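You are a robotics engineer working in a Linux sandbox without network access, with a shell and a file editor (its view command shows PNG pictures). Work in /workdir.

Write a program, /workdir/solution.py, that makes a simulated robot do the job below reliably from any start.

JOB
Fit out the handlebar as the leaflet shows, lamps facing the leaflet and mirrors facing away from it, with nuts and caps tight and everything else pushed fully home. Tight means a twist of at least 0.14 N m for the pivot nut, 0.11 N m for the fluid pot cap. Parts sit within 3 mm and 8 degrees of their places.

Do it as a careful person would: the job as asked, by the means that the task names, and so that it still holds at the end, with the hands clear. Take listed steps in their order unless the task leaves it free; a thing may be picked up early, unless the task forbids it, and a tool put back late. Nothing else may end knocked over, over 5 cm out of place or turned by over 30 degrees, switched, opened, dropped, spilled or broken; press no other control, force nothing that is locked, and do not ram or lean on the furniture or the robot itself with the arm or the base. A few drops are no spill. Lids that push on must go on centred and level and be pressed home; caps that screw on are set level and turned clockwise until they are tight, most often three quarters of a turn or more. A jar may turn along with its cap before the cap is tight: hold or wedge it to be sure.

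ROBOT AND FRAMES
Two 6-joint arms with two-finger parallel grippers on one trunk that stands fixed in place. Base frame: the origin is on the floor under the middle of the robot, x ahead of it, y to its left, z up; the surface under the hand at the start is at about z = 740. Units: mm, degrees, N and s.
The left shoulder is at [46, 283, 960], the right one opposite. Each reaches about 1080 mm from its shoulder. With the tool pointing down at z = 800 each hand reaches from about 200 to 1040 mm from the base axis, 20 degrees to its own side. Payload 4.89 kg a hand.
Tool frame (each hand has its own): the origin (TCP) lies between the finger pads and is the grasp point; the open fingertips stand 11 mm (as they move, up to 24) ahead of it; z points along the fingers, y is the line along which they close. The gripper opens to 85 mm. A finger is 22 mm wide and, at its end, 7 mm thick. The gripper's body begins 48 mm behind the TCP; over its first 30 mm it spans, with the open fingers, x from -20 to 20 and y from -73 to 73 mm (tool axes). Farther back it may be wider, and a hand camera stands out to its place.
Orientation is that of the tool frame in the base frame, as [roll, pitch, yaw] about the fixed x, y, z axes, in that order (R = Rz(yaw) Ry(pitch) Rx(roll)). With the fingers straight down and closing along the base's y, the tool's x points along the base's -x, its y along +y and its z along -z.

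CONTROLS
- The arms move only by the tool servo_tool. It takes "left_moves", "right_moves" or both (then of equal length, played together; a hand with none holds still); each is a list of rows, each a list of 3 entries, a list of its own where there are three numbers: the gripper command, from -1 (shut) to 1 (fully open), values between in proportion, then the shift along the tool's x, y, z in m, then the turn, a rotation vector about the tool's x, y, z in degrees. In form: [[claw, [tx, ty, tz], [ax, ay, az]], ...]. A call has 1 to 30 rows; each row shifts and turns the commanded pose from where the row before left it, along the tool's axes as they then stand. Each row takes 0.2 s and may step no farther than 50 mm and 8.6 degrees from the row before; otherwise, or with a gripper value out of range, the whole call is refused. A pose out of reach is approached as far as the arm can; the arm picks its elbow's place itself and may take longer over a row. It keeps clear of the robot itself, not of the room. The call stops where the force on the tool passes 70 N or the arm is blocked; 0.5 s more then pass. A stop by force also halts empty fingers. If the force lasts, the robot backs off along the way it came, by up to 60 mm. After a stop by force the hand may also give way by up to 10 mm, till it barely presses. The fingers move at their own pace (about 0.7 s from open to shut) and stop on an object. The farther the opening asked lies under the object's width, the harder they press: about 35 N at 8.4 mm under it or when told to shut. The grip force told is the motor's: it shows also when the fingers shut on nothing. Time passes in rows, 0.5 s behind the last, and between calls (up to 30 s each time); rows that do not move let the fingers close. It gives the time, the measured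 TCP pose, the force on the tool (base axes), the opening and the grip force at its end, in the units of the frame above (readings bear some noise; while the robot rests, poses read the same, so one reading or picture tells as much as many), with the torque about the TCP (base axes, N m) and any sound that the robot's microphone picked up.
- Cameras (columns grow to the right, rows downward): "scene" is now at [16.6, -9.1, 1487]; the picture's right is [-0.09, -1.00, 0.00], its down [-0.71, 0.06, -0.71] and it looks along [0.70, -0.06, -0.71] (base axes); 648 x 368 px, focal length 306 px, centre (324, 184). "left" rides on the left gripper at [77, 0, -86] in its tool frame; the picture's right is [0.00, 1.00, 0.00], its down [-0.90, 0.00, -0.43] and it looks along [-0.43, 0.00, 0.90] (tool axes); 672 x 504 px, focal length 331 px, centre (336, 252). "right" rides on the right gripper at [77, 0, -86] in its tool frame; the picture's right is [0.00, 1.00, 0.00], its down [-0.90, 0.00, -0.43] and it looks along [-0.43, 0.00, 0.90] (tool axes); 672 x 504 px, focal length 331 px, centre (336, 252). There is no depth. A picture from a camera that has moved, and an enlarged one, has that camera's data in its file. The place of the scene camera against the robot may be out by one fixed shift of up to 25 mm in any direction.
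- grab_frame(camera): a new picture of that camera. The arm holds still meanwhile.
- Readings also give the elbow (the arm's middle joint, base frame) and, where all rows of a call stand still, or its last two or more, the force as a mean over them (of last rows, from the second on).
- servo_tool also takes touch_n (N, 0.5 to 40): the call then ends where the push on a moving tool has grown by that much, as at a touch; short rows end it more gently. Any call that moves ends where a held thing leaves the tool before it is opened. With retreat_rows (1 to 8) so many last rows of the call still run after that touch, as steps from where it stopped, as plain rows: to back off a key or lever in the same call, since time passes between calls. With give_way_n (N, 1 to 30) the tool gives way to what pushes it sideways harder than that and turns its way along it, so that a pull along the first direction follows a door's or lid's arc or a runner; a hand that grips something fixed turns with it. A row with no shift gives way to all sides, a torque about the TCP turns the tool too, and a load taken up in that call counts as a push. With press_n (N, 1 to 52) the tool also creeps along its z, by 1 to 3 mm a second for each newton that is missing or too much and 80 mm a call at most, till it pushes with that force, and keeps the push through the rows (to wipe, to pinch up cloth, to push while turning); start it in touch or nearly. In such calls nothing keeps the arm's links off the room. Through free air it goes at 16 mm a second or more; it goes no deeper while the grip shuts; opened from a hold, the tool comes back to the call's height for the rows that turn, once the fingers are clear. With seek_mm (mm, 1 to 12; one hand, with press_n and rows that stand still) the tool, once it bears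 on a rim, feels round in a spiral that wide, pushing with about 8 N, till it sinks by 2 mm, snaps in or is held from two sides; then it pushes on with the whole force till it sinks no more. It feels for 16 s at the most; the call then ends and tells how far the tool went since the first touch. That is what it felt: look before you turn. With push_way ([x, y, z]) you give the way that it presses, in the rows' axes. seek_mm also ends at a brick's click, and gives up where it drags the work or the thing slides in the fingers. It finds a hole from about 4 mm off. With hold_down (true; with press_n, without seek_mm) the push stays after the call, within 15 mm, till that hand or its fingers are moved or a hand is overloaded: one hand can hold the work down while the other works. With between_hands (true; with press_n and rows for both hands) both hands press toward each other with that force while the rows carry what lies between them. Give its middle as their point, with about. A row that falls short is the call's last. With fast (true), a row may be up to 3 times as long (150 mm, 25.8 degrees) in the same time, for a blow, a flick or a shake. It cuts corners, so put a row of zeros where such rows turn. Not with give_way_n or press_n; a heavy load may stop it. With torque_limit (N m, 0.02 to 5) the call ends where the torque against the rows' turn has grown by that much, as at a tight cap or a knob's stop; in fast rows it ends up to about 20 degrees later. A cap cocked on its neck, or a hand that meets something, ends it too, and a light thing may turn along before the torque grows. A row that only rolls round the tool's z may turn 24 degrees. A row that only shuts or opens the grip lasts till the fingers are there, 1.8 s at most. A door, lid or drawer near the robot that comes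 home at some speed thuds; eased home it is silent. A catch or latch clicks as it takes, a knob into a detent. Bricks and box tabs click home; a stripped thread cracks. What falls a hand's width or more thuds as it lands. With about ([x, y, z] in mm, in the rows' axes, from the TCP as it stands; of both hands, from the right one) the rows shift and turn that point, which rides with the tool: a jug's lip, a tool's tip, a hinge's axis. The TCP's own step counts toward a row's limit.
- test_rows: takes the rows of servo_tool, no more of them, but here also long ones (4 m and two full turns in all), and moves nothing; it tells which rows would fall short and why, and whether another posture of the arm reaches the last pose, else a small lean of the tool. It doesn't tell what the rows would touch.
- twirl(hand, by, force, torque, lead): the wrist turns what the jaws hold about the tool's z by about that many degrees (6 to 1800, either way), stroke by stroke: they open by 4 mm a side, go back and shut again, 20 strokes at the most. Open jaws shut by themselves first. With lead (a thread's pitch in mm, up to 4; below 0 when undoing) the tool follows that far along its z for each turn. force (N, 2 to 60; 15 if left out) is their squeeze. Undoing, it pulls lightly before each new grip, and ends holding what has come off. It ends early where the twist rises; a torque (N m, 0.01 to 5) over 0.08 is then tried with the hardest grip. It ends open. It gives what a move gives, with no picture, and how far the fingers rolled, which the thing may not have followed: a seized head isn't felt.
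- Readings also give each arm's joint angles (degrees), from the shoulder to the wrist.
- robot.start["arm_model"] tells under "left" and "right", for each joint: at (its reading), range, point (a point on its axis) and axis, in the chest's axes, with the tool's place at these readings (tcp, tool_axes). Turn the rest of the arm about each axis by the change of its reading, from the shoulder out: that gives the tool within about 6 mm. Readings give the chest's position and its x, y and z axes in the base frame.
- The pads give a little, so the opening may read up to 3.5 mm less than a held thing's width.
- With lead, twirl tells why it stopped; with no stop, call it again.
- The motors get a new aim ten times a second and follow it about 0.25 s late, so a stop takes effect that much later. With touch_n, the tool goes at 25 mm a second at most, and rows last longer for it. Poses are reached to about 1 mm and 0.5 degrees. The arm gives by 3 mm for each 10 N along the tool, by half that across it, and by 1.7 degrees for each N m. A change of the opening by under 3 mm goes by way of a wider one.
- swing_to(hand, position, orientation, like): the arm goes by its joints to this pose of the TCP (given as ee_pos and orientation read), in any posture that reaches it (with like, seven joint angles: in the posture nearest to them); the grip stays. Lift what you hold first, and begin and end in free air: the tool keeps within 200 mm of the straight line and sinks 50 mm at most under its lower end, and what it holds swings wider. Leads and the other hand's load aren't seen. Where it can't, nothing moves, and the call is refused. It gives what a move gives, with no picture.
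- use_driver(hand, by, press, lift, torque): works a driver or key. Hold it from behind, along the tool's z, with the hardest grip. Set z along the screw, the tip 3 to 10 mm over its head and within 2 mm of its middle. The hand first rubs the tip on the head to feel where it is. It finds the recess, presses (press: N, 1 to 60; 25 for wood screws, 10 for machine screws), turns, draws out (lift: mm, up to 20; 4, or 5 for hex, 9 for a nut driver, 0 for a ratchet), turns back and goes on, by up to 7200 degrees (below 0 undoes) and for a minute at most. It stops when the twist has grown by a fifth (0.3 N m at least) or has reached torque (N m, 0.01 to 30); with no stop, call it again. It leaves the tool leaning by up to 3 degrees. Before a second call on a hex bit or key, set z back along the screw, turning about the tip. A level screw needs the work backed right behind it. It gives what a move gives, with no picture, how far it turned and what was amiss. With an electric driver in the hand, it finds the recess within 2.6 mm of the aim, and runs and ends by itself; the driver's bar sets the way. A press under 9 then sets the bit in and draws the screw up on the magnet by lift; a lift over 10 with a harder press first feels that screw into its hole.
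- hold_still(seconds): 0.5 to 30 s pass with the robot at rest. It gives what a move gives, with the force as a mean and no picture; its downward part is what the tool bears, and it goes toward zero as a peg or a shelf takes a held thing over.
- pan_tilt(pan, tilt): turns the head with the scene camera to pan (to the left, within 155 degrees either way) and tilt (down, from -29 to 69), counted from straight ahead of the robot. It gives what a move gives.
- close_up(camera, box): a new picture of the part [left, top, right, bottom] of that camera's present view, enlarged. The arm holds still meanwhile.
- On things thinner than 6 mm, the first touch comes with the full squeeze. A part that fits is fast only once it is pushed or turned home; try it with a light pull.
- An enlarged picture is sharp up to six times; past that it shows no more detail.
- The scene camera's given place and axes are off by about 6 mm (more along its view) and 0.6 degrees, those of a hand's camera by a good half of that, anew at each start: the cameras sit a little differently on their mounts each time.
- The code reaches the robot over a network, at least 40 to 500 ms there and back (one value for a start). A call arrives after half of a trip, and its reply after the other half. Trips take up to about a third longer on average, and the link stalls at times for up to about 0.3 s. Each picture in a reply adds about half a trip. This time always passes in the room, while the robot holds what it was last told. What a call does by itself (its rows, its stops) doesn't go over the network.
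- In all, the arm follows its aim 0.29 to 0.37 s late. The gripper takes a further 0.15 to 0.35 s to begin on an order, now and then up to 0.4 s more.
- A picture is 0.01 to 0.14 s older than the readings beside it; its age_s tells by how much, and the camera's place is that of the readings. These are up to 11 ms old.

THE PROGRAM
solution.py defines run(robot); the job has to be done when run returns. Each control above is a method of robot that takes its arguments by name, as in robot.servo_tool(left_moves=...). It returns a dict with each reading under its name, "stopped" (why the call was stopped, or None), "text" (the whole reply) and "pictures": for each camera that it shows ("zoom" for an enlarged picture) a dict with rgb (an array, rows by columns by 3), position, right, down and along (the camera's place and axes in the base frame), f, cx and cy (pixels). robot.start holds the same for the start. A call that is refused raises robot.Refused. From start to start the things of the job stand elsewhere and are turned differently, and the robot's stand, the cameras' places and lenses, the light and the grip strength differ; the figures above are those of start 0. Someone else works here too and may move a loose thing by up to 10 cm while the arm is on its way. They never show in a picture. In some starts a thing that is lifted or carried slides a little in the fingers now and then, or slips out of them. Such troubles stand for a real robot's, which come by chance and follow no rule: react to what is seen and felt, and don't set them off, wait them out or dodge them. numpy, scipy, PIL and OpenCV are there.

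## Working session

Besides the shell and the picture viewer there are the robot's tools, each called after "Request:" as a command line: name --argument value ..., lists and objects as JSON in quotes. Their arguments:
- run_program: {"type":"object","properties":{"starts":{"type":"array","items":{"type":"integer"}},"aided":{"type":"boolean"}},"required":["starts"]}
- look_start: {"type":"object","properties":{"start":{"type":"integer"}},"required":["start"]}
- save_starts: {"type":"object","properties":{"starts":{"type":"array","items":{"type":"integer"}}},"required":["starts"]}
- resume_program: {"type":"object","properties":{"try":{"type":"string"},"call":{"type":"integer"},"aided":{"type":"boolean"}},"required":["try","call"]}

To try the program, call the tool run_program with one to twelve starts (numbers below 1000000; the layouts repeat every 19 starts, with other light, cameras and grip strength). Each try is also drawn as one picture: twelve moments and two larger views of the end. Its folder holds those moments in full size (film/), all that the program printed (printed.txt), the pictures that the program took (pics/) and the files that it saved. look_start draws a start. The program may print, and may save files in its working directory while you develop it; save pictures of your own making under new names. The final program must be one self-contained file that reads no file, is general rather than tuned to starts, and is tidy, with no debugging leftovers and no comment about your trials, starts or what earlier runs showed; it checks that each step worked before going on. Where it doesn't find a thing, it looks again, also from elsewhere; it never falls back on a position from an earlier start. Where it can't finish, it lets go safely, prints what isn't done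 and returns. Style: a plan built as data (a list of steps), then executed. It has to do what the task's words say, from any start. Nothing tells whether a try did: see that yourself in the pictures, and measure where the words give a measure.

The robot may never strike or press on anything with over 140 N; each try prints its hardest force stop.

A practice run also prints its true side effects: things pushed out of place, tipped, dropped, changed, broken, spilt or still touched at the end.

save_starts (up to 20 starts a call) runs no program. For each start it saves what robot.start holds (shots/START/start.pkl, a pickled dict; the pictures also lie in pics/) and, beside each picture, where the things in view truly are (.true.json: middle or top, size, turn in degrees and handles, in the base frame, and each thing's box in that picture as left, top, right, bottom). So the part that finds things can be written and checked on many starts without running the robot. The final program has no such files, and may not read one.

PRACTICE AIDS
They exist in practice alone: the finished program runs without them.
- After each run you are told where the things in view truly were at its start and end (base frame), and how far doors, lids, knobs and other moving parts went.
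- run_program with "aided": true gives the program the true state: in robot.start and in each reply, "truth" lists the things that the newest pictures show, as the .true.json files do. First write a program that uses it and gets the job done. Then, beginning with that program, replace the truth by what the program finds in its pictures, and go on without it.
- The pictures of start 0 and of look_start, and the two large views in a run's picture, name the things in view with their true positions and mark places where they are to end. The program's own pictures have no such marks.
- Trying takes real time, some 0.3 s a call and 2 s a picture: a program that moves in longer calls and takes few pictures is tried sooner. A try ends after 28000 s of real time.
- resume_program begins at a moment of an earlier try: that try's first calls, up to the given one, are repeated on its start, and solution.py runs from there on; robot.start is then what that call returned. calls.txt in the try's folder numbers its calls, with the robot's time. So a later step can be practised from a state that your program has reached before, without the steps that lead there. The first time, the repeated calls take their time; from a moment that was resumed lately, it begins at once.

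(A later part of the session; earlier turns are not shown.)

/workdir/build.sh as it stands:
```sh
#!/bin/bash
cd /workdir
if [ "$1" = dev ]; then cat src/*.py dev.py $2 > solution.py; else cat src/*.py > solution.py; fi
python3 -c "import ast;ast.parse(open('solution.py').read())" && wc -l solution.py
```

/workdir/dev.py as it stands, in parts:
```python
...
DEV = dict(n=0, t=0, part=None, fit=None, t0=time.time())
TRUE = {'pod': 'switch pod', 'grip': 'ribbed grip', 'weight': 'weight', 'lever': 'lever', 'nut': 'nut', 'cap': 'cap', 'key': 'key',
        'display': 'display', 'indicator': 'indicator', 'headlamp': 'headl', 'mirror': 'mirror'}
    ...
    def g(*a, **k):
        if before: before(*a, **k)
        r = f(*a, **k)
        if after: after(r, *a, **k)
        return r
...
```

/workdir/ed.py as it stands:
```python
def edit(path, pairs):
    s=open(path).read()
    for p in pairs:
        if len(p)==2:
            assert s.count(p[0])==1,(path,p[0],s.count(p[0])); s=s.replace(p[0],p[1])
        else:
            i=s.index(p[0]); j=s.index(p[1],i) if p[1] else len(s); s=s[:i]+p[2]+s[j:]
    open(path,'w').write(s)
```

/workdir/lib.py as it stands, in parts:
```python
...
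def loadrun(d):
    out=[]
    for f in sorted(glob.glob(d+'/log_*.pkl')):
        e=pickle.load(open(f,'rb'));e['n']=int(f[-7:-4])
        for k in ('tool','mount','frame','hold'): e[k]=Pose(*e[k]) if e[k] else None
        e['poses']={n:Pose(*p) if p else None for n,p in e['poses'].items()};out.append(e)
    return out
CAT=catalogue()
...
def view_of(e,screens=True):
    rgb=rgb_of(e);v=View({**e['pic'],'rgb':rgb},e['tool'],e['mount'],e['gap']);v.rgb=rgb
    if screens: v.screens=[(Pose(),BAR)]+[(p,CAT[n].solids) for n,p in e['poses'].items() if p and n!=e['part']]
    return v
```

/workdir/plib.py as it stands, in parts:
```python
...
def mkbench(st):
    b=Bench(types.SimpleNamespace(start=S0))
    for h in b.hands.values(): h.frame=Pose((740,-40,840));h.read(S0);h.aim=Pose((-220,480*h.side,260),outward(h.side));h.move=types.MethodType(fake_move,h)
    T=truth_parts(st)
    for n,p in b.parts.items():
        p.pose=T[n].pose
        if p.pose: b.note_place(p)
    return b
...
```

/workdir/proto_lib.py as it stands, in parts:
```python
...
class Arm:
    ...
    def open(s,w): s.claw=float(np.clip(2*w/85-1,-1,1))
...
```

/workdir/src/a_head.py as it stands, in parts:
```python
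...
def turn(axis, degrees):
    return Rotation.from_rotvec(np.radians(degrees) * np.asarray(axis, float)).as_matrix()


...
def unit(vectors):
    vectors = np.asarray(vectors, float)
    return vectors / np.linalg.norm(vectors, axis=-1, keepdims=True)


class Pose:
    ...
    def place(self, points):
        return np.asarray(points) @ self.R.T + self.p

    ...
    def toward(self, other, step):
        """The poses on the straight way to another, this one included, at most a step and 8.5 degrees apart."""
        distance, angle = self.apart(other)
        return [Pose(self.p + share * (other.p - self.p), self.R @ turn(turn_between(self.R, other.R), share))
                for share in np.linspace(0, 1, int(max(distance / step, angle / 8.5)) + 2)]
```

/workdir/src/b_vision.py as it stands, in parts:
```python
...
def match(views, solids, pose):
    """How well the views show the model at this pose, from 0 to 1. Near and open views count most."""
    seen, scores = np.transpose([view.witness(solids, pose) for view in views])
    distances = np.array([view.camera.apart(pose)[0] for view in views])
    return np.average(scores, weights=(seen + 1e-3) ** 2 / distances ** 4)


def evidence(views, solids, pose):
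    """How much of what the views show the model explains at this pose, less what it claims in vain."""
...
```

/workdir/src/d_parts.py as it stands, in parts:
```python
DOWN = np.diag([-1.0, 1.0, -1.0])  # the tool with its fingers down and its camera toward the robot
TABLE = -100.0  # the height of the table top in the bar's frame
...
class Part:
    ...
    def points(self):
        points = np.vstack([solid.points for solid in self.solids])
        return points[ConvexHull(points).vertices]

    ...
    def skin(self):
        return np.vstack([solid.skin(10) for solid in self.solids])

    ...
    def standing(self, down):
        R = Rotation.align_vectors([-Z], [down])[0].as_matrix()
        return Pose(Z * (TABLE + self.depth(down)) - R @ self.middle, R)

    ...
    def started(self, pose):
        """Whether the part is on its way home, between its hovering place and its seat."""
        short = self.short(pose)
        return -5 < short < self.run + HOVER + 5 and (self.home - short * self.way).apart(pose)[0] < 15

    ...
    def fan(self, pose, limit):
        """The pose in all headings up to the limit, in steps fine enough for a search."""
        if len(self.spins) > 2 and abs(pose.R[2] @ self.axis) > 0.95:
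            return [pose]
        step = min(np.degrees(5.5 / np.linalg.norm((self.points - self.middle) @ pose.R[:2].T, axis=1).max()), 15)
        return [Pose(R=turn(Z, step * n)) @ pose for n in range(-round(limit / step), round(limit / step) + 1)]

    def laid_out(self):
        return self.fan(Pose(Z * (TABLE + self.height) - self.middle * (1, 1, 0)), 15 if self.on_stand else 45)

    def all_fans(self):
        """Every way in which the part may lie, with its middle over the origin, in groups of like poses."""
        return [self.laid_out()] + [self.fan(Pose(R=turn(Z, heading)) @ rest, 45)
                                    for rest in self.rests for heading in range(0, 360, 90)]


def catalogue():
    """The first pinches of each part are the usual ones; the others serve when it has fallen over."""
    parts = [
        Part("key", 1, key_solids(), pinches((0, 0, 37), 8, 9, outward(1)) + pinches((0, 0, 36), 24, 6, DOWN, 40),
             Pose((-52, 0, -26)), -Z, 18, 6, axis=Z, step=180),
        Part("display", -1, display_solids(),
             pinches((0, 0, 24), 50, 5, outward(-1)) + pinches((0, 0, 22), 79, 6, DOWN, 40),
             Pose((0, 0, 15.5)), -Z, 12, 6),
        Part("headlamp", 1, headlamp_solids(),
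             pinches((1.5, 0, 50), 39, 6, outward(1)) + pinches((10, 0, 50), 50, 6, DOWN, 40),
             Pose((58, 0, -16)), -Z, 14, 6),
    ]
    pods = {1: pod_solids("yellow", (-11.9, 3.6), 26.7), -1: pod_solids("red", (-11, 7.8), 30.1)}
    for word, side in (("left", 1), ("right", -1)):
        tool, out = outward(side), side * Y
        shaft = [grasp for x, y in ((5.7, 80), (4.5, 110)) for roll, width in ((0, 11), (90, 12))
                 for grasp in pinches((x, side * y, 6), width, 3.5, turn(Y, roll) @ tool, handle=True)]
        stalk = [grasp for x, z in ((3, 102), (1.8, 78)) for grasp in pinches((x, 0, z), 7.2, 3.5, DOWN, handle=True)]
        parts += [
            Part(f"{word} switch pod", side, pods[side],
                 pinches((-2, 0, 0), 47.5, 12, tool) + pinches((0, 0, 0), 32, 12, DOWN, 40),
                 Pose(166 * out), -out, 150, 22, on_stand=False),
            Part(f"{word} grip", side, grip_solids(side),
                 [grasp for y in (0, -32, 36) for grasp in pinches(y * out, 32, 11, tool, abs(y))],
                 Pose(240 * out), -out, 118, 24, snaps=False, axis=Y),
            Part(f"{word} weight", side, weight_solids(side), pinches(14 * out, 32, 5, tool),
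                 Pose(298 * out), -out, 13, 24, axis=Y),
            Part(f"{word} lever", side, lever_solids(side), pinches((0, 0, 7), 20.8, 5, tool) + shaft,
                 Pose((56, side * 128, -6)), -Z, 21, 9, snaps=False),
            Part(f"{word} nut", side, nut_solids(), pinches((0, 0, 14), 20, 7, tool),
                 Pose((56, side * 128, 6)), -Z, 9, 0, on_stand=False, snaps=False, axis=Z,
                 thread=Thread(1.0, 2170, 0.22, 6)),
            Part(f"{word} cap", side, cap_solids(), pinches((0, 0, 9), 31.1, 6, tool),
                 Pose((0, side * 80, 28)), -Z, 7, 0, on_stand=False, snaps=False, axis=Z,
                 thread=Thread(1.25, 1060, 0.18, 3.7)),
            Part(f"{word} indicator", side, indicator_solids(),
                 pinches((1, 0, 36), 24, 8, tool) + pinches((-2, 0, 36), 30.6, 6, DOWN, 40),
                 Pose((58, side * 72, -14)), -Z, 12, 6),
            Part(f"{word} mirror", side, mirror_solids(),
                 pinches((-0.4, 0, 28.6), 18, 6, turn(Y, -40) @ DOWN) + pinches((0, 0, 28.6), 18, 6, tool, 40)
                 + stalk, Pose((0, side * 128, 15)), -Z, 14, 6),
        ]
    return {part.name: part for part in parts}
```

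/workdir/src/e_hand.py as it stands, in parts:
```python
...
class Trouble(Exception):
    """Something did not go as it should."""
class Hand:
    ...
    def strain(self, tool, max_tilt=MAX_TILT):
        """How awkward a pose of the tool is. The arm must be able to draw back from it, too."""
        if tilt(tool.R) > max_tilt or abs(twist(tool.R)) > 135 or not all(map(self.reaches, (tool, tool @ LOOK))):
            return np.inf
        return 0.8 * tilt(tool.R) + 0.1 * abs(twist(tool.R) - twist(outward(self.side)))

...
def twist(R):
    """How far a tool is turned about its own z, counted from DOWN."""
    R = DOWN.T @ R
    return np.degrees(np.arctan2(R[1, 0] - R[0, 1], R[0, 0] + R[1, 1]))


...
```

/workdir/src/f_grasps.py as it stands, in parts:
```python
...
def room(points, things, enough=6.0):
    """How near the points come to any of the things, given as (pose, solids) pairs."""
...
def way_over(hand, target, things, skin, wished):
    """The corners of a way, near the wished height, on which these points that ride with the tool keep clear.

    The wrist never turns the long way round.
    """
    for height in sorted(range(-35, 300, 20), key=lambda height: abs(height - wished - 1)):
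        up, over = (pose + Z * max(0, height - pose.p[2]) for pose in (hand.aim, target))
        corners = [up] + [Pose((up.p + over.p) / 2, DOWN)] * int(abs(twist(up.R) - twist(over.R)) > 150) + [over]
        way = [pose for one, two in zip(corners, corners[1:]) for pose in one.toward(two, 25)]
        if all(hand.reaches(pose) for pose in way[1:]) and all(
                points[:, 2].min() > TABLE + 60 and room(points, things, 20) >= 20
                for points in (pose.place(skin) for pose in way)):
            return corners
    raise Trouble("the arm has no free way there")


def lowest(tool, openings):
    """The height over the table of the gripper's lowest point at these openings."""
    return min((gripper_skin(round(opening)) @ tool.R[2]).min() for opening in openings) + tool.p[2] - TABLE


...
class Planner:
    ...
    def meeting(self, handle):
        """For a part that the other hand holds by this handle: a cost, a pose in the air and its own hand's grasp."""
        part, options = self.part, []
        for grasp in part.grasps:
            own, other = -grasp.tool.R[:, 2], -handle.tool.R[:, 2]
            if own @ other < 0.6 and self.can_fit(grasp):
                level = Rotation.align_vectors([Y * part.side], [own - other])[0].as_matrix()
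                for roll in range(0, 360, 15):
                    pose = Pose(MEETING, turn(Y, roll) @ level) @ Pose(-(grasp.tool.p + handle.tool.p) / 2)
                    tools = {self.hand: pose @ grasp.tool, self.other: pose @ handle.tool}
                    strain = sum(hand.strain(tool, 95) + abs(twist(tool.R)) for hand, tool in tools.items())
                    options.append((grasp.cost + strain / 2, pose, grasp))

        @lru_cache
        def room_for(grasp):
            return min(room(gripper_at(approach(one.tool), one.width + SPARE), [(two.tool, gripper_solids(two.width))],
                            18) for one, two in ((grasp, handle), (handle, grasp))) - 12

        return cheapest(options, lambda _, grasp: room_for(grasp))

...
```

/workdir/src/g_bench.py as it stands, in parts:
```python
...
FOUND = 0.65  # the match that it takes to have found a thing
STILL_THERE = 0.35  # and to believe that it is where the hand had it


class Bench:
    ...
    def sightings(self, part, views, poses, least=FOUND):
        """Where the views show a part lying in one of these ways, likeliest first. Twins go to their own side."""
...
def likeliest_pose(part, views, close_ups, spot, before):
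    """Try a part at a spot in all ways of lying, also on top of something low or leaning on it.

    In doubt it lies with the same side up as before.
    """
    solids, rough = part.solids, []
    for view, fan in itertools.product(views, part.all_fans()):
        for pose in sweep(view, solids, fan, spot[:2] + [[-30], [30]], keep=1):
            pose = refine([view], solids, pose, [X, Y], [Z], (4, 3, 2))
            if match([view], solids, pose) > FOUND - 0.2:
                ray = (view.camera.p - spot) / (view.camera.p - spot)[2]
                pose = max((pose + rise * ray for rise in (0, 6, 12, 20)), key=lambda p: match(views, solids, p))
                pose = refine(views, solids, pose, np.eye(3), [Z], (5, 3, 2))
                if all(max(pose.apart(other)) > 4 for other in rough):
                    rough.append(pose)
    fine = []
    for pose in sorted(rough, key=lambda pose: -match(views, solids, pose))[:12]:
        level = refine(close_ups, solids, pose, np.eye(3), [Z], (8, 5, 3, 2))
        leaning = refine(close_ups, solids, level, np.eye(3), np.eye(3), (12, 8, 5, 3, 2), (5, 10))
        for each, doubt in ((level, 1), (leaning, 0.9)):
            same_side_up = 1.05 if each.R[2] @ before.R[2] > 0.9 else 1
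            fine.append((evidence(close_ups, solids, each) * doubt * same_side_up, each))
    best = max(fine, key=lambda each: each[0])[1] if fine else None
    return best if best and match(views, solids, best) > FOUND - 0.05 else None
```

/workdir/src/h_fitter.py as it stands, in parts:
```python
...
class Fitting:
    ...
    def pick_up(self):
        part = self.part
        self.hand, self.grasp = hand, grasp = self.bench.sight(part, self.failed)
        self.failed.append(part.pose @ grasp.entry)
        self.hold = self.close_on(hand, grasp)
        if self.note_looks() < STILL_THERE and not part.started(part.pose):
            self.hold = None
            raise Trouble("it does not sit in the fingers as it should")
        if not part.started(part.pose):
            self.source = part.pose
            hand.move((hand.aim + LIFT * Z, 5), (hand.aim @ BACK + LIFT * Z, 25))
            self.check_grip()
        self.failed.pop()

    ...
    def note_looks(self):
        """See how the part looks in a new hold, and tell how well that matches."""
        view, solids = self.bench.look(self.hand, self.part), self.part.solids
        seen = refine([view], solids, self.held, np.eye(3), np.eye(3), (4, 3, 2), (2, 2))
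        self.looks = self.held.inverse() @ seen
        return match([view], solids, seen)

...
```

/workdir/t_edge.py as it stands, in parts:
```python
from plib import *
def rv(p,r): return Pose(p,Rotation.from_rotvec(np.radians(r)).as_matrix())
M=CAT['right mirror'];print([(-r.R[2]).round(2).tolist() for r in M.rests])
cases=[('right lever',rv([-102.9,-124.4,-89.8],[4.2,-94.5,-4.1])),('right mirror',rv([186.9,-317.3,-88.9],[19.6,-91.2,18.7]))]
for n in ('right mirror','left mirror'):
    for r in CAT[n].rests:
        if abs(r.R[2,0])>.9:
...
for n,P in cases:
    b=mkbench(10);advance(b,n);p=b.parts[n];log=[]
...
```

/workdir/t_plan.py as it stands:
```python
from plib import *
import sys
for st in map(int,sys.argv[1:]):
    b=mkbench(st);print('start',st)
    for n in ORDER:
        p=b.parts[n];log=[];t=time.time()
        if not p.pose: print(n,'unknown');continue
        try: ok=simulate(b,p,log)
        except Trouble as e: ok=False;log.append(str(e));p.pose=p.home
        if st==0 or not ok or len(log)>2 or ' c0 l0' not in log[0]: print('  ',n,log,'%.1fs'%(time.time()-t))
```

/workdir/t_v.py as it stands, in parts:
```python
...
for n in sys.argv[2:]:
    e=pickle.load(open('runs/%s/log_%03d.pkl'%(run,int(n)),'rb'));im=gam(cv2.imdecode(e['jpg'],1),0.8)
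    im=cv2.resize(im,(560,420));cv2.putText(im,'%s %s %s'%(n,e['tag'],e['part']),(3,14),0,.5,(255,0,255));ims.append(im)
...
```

View /workdir/pics/v.png

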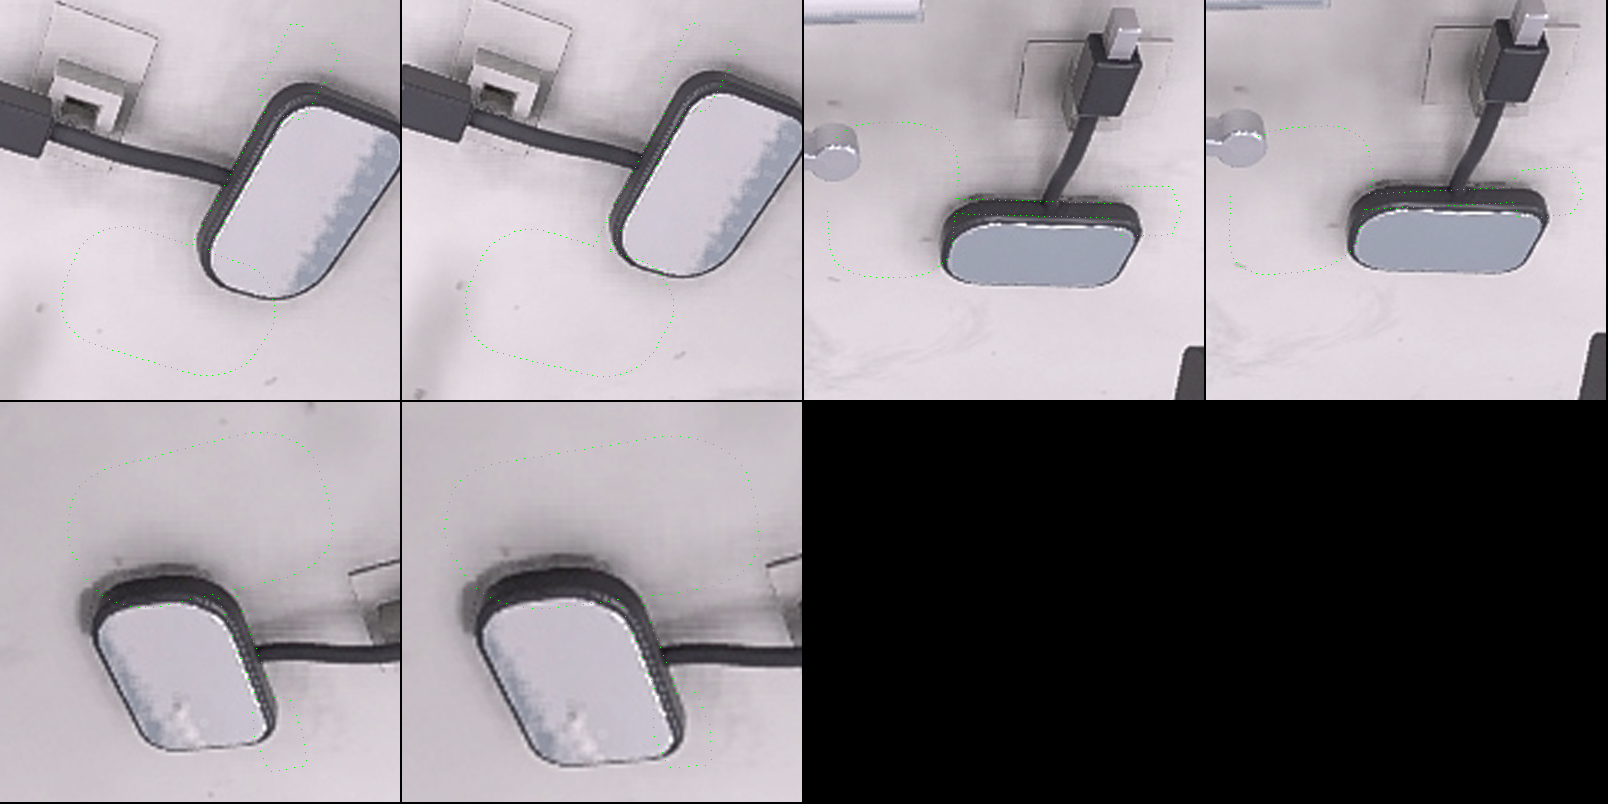

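```bash
cd /workdir; python3 - <<'E'
from ed import edit
edit('src/d_parts.py',[
('''        return [self.laid_out()] + [self.fan(Pose(R=turn(Z, heading)) @ rest, 45)
                                    for rest in self.rests for heading in range(0, 360, 90)]
''','''        return [self.laid_out()] + [self.fan(Pose(R=turn(Z, heading)) @ pose, 45) for rest in self.rests
                                    for pose in [rest] + self.propped(rest) for heading in range(0, 360, 90)]
'''),
('''    def all_fans(self):''','''    def propped(self, rest):
        """A long part may also lie with either end on one of the stands."""
        ends = rest.place(self.points)[:, :2]
        way = np.append(unit(max(ends, key=np.linalg.norm)), 0)
        length = np.ptp(ends @ way[:2])
        downs = [unit(way * rise / length - Z) for rise in (22, -22) if length > 140]
        return [self.standing(down @ rest.R) for down in downs]

    def all_fans(self):'''),
])
edit('src/f_grasps.py',[('hand.strain(tool, 95) + abs(twist(tool.R)) for','hand.strain(tool, 75) + abs(twist(tool.R)) / 3 for')])
edit('src/g_bench.py',[
('''            fine.append((evidence(close_ups, solids, each) * doubt * same_side_up, each))
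''','''            skin = each.place(part.skin)
            if min(room(skin, views[0].screens), skin[:, 2].min() - TABLE) > -5:
                fine.append((evidence(close_ups, solids, each) * doubt * same_side_up, each))
'''),
])
E
cat > t_srch.py <<'E'
"""replay the first search of a part from logs"""
from plib import *
import sys
for a in sys.argv[1:]:
    run,name=a.split(':');name=name.replace('_',' ');L=[e for e in loadrun('runs/'+run) if e['part']==name]
    b=mkbench(0);p=b.parts[name]
    i=[k for k,e in enumerate(L) if e['tag']=='tour'][0];E=[e for k,e in enumerate(L[i:-1],i) if e['tag']=='tour' and L[k+1]['tag']!='zoom'][:3]
    for e in E:
        for n,P in e['poses'].items(): b.parts[n].pose=P
        tr=[t for t in e['truth'] if name.split()[-1][:5] in t['name']];v=view_of(e);t=time.time()
        G=b.sightings(p,[v],sum(p.all_fans(),[]),FOUND-.15)[:3]
        print(a,e['n'],[(round(match([v],p.solids,g),2).item(),e['frame'].place(g.place((p.points.max(0)+p.points.min(0))/2)).round().tolist(),(-g.R[2]).round(1).tolist()) for g in G],'TRUE',[(t['centre'],t['tilt']) for t in tr],'%.0fs'%(time.time()-t),flush=True)
E
export OMP_NUM_THREADS=1 OPENBLAS_NUM_THREADS=1; (timeout 500 python3 t_edge.py | head -4 > /tmp/a.txt) & timeout 500 python3 t_srch.py 025_start29:left_mirror 024_start22:left_mirror 024_start23:left_mirror 024_start26:right_mirror; wait; cat /tmp/a.txt
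```

```text
025_start29:left_mirror 60 [(0.9, [882.0, 331.0, 762.0], [1.0, 0.0, 0.1]), (0.9, [882.0, 331.0, 762.0], [1.0, 0.0, 0.1]), (0.88, [882.0, 331.0, 760.0], [-1.0, 0.0, 0.2])] TRUE [([882.0, 331.0, 761.0], 98), ([846.0, -420.0, 836.0], 0)] 22s
025_start29:left_mirror 61 [(0.91, [882.0, 331.0, 762.0], [1.0, 0.0, 0.1]), (0.89, [883.0, 331.0, 760.0], [-1.0, 0.0, 0.2]), (0.88, [883.0, 331.0, 760.0], [-1.0, 0.0, 0.2])] TRUE [([882.0, 331.0, 761.0], 98), ([846.0, -420.0, 836.0], 0)] 24s
025_start29:left_mirror 62 [(0.78, [882.0, 331.0, 762.0], [1.0, 0.0, 0.1]), (0.78, [881.0, 331.0, 762.0], [1.0, 0.0, 0.1]), (0.78, [884.0, 331.0, 760.0], [-1.0, 0.0, 0.2])] TRUE [([882.0, 331.0, 761.0], 98), ([846.0, -420.0, 836.0], 0)] 28s
024_start22:left_mirror 452 [(0.93, [956.0, 342.0, 750.0], [1.0, -0.0, -0.0]), (0.9, [957.0, 342.0, 748.0], [-1.0, -0.0, 0.0]), (0.75, [952.0, 341.0, 759.0], [-1.0, 0.0, 0.2])] TRUE [([958.0, 343.0, 750.0], 90), ([846.0, -420.0, 836.0], 0)] 32s
024_start22:left_mirror 453 [(0.94, [956.0, 342.0, 750.0], [1.0, -0.0, -0.0]), (0.91, [957.0, 342.0, 748.0], [-1.0, -0.0, 0.0]), (0.74, [952.0, 342.0, 759.0], [-1.0, 0.0, 0.2])] TRUE [([958.0, 343.0, 750.0], 90), ([846.0, -420.0, 836.0], 0)] 23s
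024_start22:left_mirror 454 [(0.93, [957.0, 335.0, 756.0], [-1.0, -0.0, -0.1]), (0.85, [956.0, 341.0, 750.0], [1.0, -0.0, -0.0]), (0.79, [949.0, 333.0, 759.0], [-1.0, 0.0, 0.2])] TRUE [([958.0, 343.0, 750.0], 90), ([846.0, -420.0, 836.0], 0)] 44s
024_start23:left_mirror 237 [] TRUE [([768.0, 55.0, 833.0], 169), ([846.0, -420.0, 836.0], 0)] 40s
024_start23:left_mirror 238 [] TRUE [([768.0, 55.0, 833.0], 169), ([846.0, -420.0, 836.0], 0)] 38s
024_start23:left_mirror 239 [] TRUE [([768.0, 55.0, 833.0], 169), ([846.0, -420.0, 836.0], 0)] 39s
024_start26:right_mirror 169 [(0.91, [908.0, -411.0, 761.0], [1.0, 0.0, 0.1]), (0.88, [909.0, -411.0, 759.0], [-1.0, 0.0, 0.2]), (0.86, [908.0, -411.0, 759.0], [-1.0, 0.0, 0.2])] TRUE [([741.0, 88.0, 945.0], 0), ([909.0, -411.0, 761.0], 97)] 25s
024_start26:right_mirror 170 [(0.94, [908.0, -411.0, 761.0], [1.0, 0.0, 0.1]), (0.91, [909.0, -411.0, 759.0], [-1.0, 0.0, 0.2]), (0.83, [909.0, -412.0, 748.0], [-1.0, -0.0, 0.0])] TRUE [([741.0, 88.0, 945.0], 0), ([909.0, -411.0, 761.0], 97)] 27s
024_start26:right_mirror 171 [] TRUE [([741.0, 88.0, 945.0], 0), ([909.0, -411.0, 761.0], 97)] 30s
[[-1.0, -0.0, 0.05], [1.0, -0.0, -0.0]]
right lever [-103. -124.  -90.] [-1.  -0.1  0.1] ['l c30 l0 t6 w89', 'meet c30 t44/44 w0/0', 'fit'] 10
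right mirror [ 187. -317.  -89.] [-1.  0.  0.] ['r c90 l0 t2 w-24', 'lay [-162.0, -143.0]', 'l c105 l0 t17 w120', 'meet c0 t59/59 w80/-80', 'fit'] 14
right mirror [ 185. -380.  -89.] [-1. -0.  0.] ['r c90 l0 t2 w0', 'lay [-162.0, -143.0]', 'l c105 l0 t17 w120', 'meet c0 t59/59 w80/-80', 'fit'] 15Traceback (most recent call last):
  File "/workdir/t_edge.py", line 14, in <module>
    print(n,P.p.round(),(-P.R[2]).round(1),log,round(time.time()-t),flush=True)
    ~~~~~^^^^^^^^^^^^^^^^^^^^^^^^^^^^^^^^^^^^^^^^^^^^^^^^^^^^^^^^^^^^^^^^^^^^^^
BrokenPipeError: [Errno 32] Broken pipe
Exception ignored on flushing sys.stdout:
BrokenPipeError: [Errno 32] Broken pipe
```

```bash
cd /workdir; cat > t_ins.py <<'E'
"""replay inspections from logs"""
from lib import *
import sys,time
TR={'pod':'switch pod','grip':'ribbed grip','weight':'weight','lever':'lever','nut':'nut','cap':'cap','key':'key','display':'display','indicator':'indicator','headlamp':'headl','mirror':'mirror'}
def load(run,n):
    e=pickle.load(open('runs/%s/log_%03d.pkl'%(run,n),'rb'))
    for k in ('tool','mount','frame','hold'): e[k]=Pose(*e[k]) if e[k] else None
    e['poses']={n:Pose(*p) if p else None for n,p in e['poses'].items()};return e
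for a in sys.argv[1:]:
    run,n=a.split(':');n=int(n);L={k:load(run,k) for k in range(n-5,n+1)};e=L[n]
    E=[x for x in L.values() if np.array_equal(x['spot'],e['spot']) and x['tag'] in('zoom','tour')];p=CAT[e['part']]
    V=[view_of(x) for x in E if x['tag']!='zoom'];C=[view_of(x) for x in E if x['tag']=='zoom'];t=time.time()
    if not V or not C: continue
    r=likeliest_pose(p,V,C,e['spot'],Pose(*e['before']));W=e['frame'].place(e['spot'])
    T=[t for x in E for t in x['truth'] if TR[p.name.split()[-1]] in t['name'] and np.linalg.norm(W-t['centre'])<80]
    tr=min(T or [None],key=lambda t:t and np.linalg.norm(W-t['centre']))
    s='%s %s '%(a[1:].replace('_start','/'),p.name)
    if r:
        mid=e['frame'].place(r.place((p.points.max(0)+p.points.min(0))/2))
        s+='d%s m%.2f e%d '%((-r.R[2]).round(2).tolist(),match(V,p.solids,r),evidence(C,p.solids,r))+('err %s tilt %d'%((tr['centre']-mid).round().astype(int).tolist(),tr['tilt']) if tr else 'FALSE?')
    else: s+='None '+('MISSED %s %d'%(tr['centre'],tr['tilt']) if tr else '')
    if r or tr: print(s.replace('-0.0,','0,').replace('0.0,','0,').replace('-0.0]','0]'),flush=True)
E
export OMP_NUM_THREADS=1 OPENBLAS_NUM_THREADS=1; A=($(cat ins_cases.txt)); timeout 560 python3 t_ins.py ${A[@]:0:52} > /tmp/a.txt 2>&1 & timeout 560 python3 t_ins.py ${A[@]:52} > /tmp/b.txt 2>&1; wait; cat /tmp/a.txt /tmp/b.txt
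```

```text
24/10:48 left switch pod d[0, 1.0, 0] m0.98 e18 FALSE?
24/10:73 left lever d[0.99, 0.08, 0.15] m0.64 e-53 err [-13, 36, 34] tilt 137
24/10:80 right lever d[-1.0, -0.08, 0] m0.92 e362 err [-1, 0, 0] tilt 90
24/10:95 key d[1.0, -0.01, 0.04] m0.88 e57 FALSE?
24/10:105 key d[1.0, 0, 0] m0.90 e48 FALSE?
24/10:114 key d[1.0, 0, 0] m0.85 e47 FALSE?
24/10:124 key d[1.0, 0, 0] m0.86 e50 FALSE?
24/10:133 left cap d[0, 0, -1.0] m1.00 e110 err [0, 0, 0] tilt 0
24/10:145 right cap d[0, 0, 1.0] m0.81 e158 err [0, 0, 0] tilt 180
24/10:155 right cap d[0.71, 0.71, 0] m0.90 e108 err [0, 0, -1] tilt 90
24/10:187 left indicator None MISSED [799.0, 32.0, 851.0] 0
24/10:210 left indicator d[1.0, 0, 0] m0.64 e2 FALSE?
24/22:130 left weight d[0, 1.0, 0] m0.61 e47 err [0, 0, 0] tilt 180
24/22:336 left lever None MISSED [784.0, 161.0, 801.0] 43
24/22:342 left lever None MISSED [784.0, 161.0, 801.0] 43
24/22:391 right nut d[0, 0, 1.0] m0.88 e31 err [0, 1, 0] tilt 180
24/22:410 right cap d[0.71, 0.71, 0] m0.85 e94 err [0, 1, 0] tilt 90
24/22:420 right cap d[0.71, 0.71, 0] m0.79 e107 err [0, 0, 0] tilt 90
24/22:430 right cap d[0, 0, -1.0] m1.00 e107 err [0, 0, 0] tilt 0
24/22:464 left mirror None MISSED [958.0, 343.0, 750.0] 90
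24/23:32 left grip d[0.71, 0.03, -0.71] m0.96 e263 err [0, 0, -1] tilt 92
24/23:153 left lever d[0.04, -0.07, -1.0] m0.91 e262 err [0, 0, 0] tilt 176
24/23:163 right lever d[1.0, 0.05, 0] m0.88 e359 err [-1, 0, 1] tilt 90
24/23:178 key d[1.0, 0, 0] m0.79 e41 FALSE?
24/23:188 key d[1.0, 0, 0] m0.86 e51 FALSE?
24/23:198 key d[1.0, 0, 0] m0.84 e49 FALSE?
24/23:230 headlamp d[-0.2, -0.94, -0.28] m0.73 e37 FALSE?
24/25:24 right switch pod d[0, 1.0, 0] m0.93 e147 err [0, 0, 0] tilt 0
24/25:34 right switch pod d[0, 1.0, 0] m0.92 e162 err [-1, 0, 0] tilt 0
24/25:50 left switch pod d[0, 0, 1.0] m0.91 e174 err [0, 0, 1] tilt 90
24/25:60 left switch pod d[0, -1.0, 0] m0.88 e151 err [0, 1, 0] tilt 0
24/25:73 right grip d[0.71, -0.03, -0.71] m0.81 e153 err [0, 0, -1] tilt 92
24/25:175 left lever d[0, 0, -1.0] m0.90 e301 err [0, 0, 0] tilt 180
24/25:183 right lever d[0, 0, -1.0] m0.95 e341 err [0, 0, 0] tilt 0
24/25:198 key d[0.98, 0.01, -0.2] m0.86 e46 FALSE?
24/25:208 key d[1.0, 0, 0] m0.86 e46 FALSE?
24/25:218 key d[1.0, 0, 0] m0.82 e48 FALSE?
24/25:247 left cap d[0.25, -0.15, 0.96] m0.80 e127 err [1, 0, 0] tilt 163
24/25:268 left cap d[0.71, 0.71, 0] m0.85 e105 err [0, 0, 0] tilt 90
24/25:278 left cap d[0, 0, -1.0] m1.00 e109 err [0, 0, 0] tilt 0
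24/26:24 right switch pod d[1.0, 0, 0] m0.86 e136 err [0, 0, 0] tilt 90
24/26:57 right lever d[0, 0, -1.0] m0.95 e374 err [0, -1, 1] tilt 0
24/26:120 display d[0, 0, 1.0] m0.97 e172 FALSE?
24/26:134 left indicator d[-1.0, 0, 0] m0.86 e119 err [0, 0, 0] tilt 90
24/26:144 left indicator d[0, 0, 1.0] m0.86 e101 err [0, 0, -1] tilt 180
24/26:154 left indicator d[1.0, 0, 0] m0.63 e60 err [0, 0, -1] tilt 90
24/26:193 right mirror None MISSED [909.0, -411.0, 761.0] 97
24/26:199 right mirror None MISSED [909.0, -411.0, 761.0] 97
24/26:341 right mirror None MISSED [909.0, -411.0, 761.0] 97
24/28:85 right grip d[0.71, -0.03, -0.71] m0.80 e193 err [0, 0, 1] tilt 92
24/28:98 left weight d[0, 1.0, 0] m0.71 e98 err [0, 0, 0] tilt 180
24/28:119 right nut d[-0.71, 0.71, 0.0] m0.87 e55 err [0, 1, 1] tilt 90
24/28:129 right nut d[0, 0, -1.0] m0.94 e71 err [0, 0, 1] tilt 0
24/28:187 right cap d[0.07, -0.04, -1.0] m0.65 e-7 FALSE?
24/28:209 headlamp d[-0.12, 0.96, -0.26] m0.90 e87 FALSE?
25/22:24 right indicator d[0, 0, 1.0] m0.82 e78 err [1, 0, 0] tilt 180
25/22:34 right indicator d[0, 0, 1.0] m0.84 e94 err [0, 0, 0] tilt 180
25/22:54 right indicator d[0, 0, 1.0] m0.85 e89 err [0, 0, 0] tilt 180
25/22:136 left indicator d[0.24, 0, -0.97] m0.83 e96 err [0, 0, 0] tilt 15
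25/22:149 headlamp d[0.01, -0.04, -1.0] m0.92 e81 FALSE?
25/22:162 right mirror d[-1.0, 0, 0.05] m0.88 e233 err [0, 0, -1] tilt 92
25/22:192 key d[1.0, 0, 0] m0.85 e47 FALSE?
25/23:72 right grip d[0, 0, -1.0] m0.91 e222 err [0, 0, -1] tilt 90
25/23:85 right weight d[-0.46, 0.11, -0.88] m0.84 e102 err [0, 0, -1] tilt 83
25/23:98 right cap d[0, 0, -1.0] m1.00 e104 err [0, 0, 0] tilt 0
25/23:110 display d[0, 0, -1.0] m0.61 e195 FALSE?
25/26:24 left switch pod d[-0.08, 1.0, 0.04] m0.89 e14 FALSE?
25/26:71 left grip d[0.09, 0.13, -0.99] m0.96 e290 err [0, 0, 0] tilt 97
25/26:84 left weight d[-0.33, -0.57, -0.75] m0.97 e120 err [1, 0, -1] tilt 55
25/26:97 key d[0.81, -0.52, 0.26] m0.81 e33 FALSE?
25/26:138 left cap d[0, 0, -1.0] m0.99 e103 err [0, 0, 0] tilt 0
25/29:22 right lever d[-1.0, -0.08, 0] m0.89 e371 err [0, 0, 0] tilt 90
25/29:38 left lever d[1.0, -0.05, 0] m0.93 e348 err [0, 0, -1] tilt 90
25/29:54 right nut d[0, 0, -1.0] m0.95 e73 err [0, 1, 0] tilt 0
```

```bash
cd /workdir; python3 - <<'E'
from ed import edit
edit('src/g_bench.py',[
('''            skin = each.place(part.skin)
''',None,'''            fine.append((evidence(close_ups, solids, each) * doubt * same_side_up, each))
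    weight, best = max(fine, key=lambda each: each[0], default=(0, None))
    return best if weight > CONVINCING and match(views, solids, best) > FOUND - 0.15 else None
'''),
('''STILL_THERE = 0.35  # and to believe that it is where the hand had it
''','''STILL_THERE = 0.35  # and to believe that it is where the hand had it
CONVINCING = 22  # the evidence that it takes in enlarged pictures
'''),
])
edit('src/f_grasps.py',[
('''    The wrist never turns the long way round.
    """
''','def lowest(','''    The wrist never turns the long way round. Best is a way on which the arm can follow every pose.
    """
    clear = []
    for height in sorted(range(-35, 300, 20), key=lambda height: abs(height - wished - 1)):
        up, over = (pose + Z * max(0, height - pose.p[2]) for pose in (hand.aim, target))
        corners = [up] + [Pose((up.p + over.p) / 2, DOWN)] * int(abs(twist(up.R) - twist(over.R)) > 150) + [over]
        way = [pose for one, two in zip(corners, corners[1:]) for pose in one.toward(two, 25)]
        swept = (pose.place(skin) for pose in way)
        if all(points[:, 2].min() > TABLE + 60 and room(points, things, 20) >= 20 for points in swept):
            if all(map(hand.reaches, way[1:])):
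                return corners
            clear.append(corners)
    if not clear:
        raise Trouble("the arm has no free way there")
    return min(clear, key=lambda corners: corners[-1].p[2])


'''),
])
edit('src/h_fitter.py',[
('''        if self.note_looks() < STILL_THERE and not part.started(part.pose):
''','''        if self.note_looks() < STILL_THERE and not part.started(part.pose) and len(self.failed) < 3:
'''),
])
E
export OMP_NUM_THREADS=1; timeout 200 python3 t_plan.py 0 | cut -c1-80 | tail -6; ./build.sh dev; cp -r src old/src_026
```

```text
   display ['r c0 l0 t0 w-89', 'fit'] 1.8s
   right indicator ['r c0 l0 t0 w-89', 'fit'] 1.3s
   left indicator ['l c0 l0 t0 w89', 'fit'] 1.2s
   headlamp ['l c0 l0 t0 w89', 'fit'] 1.1s
   left mirror ['l c0 l0 t39 w0', 'fit'] 1.3s
   right mirror ['r c0 l0 t39 w0', 'fit'] 1.6s
1670 solution.py
```

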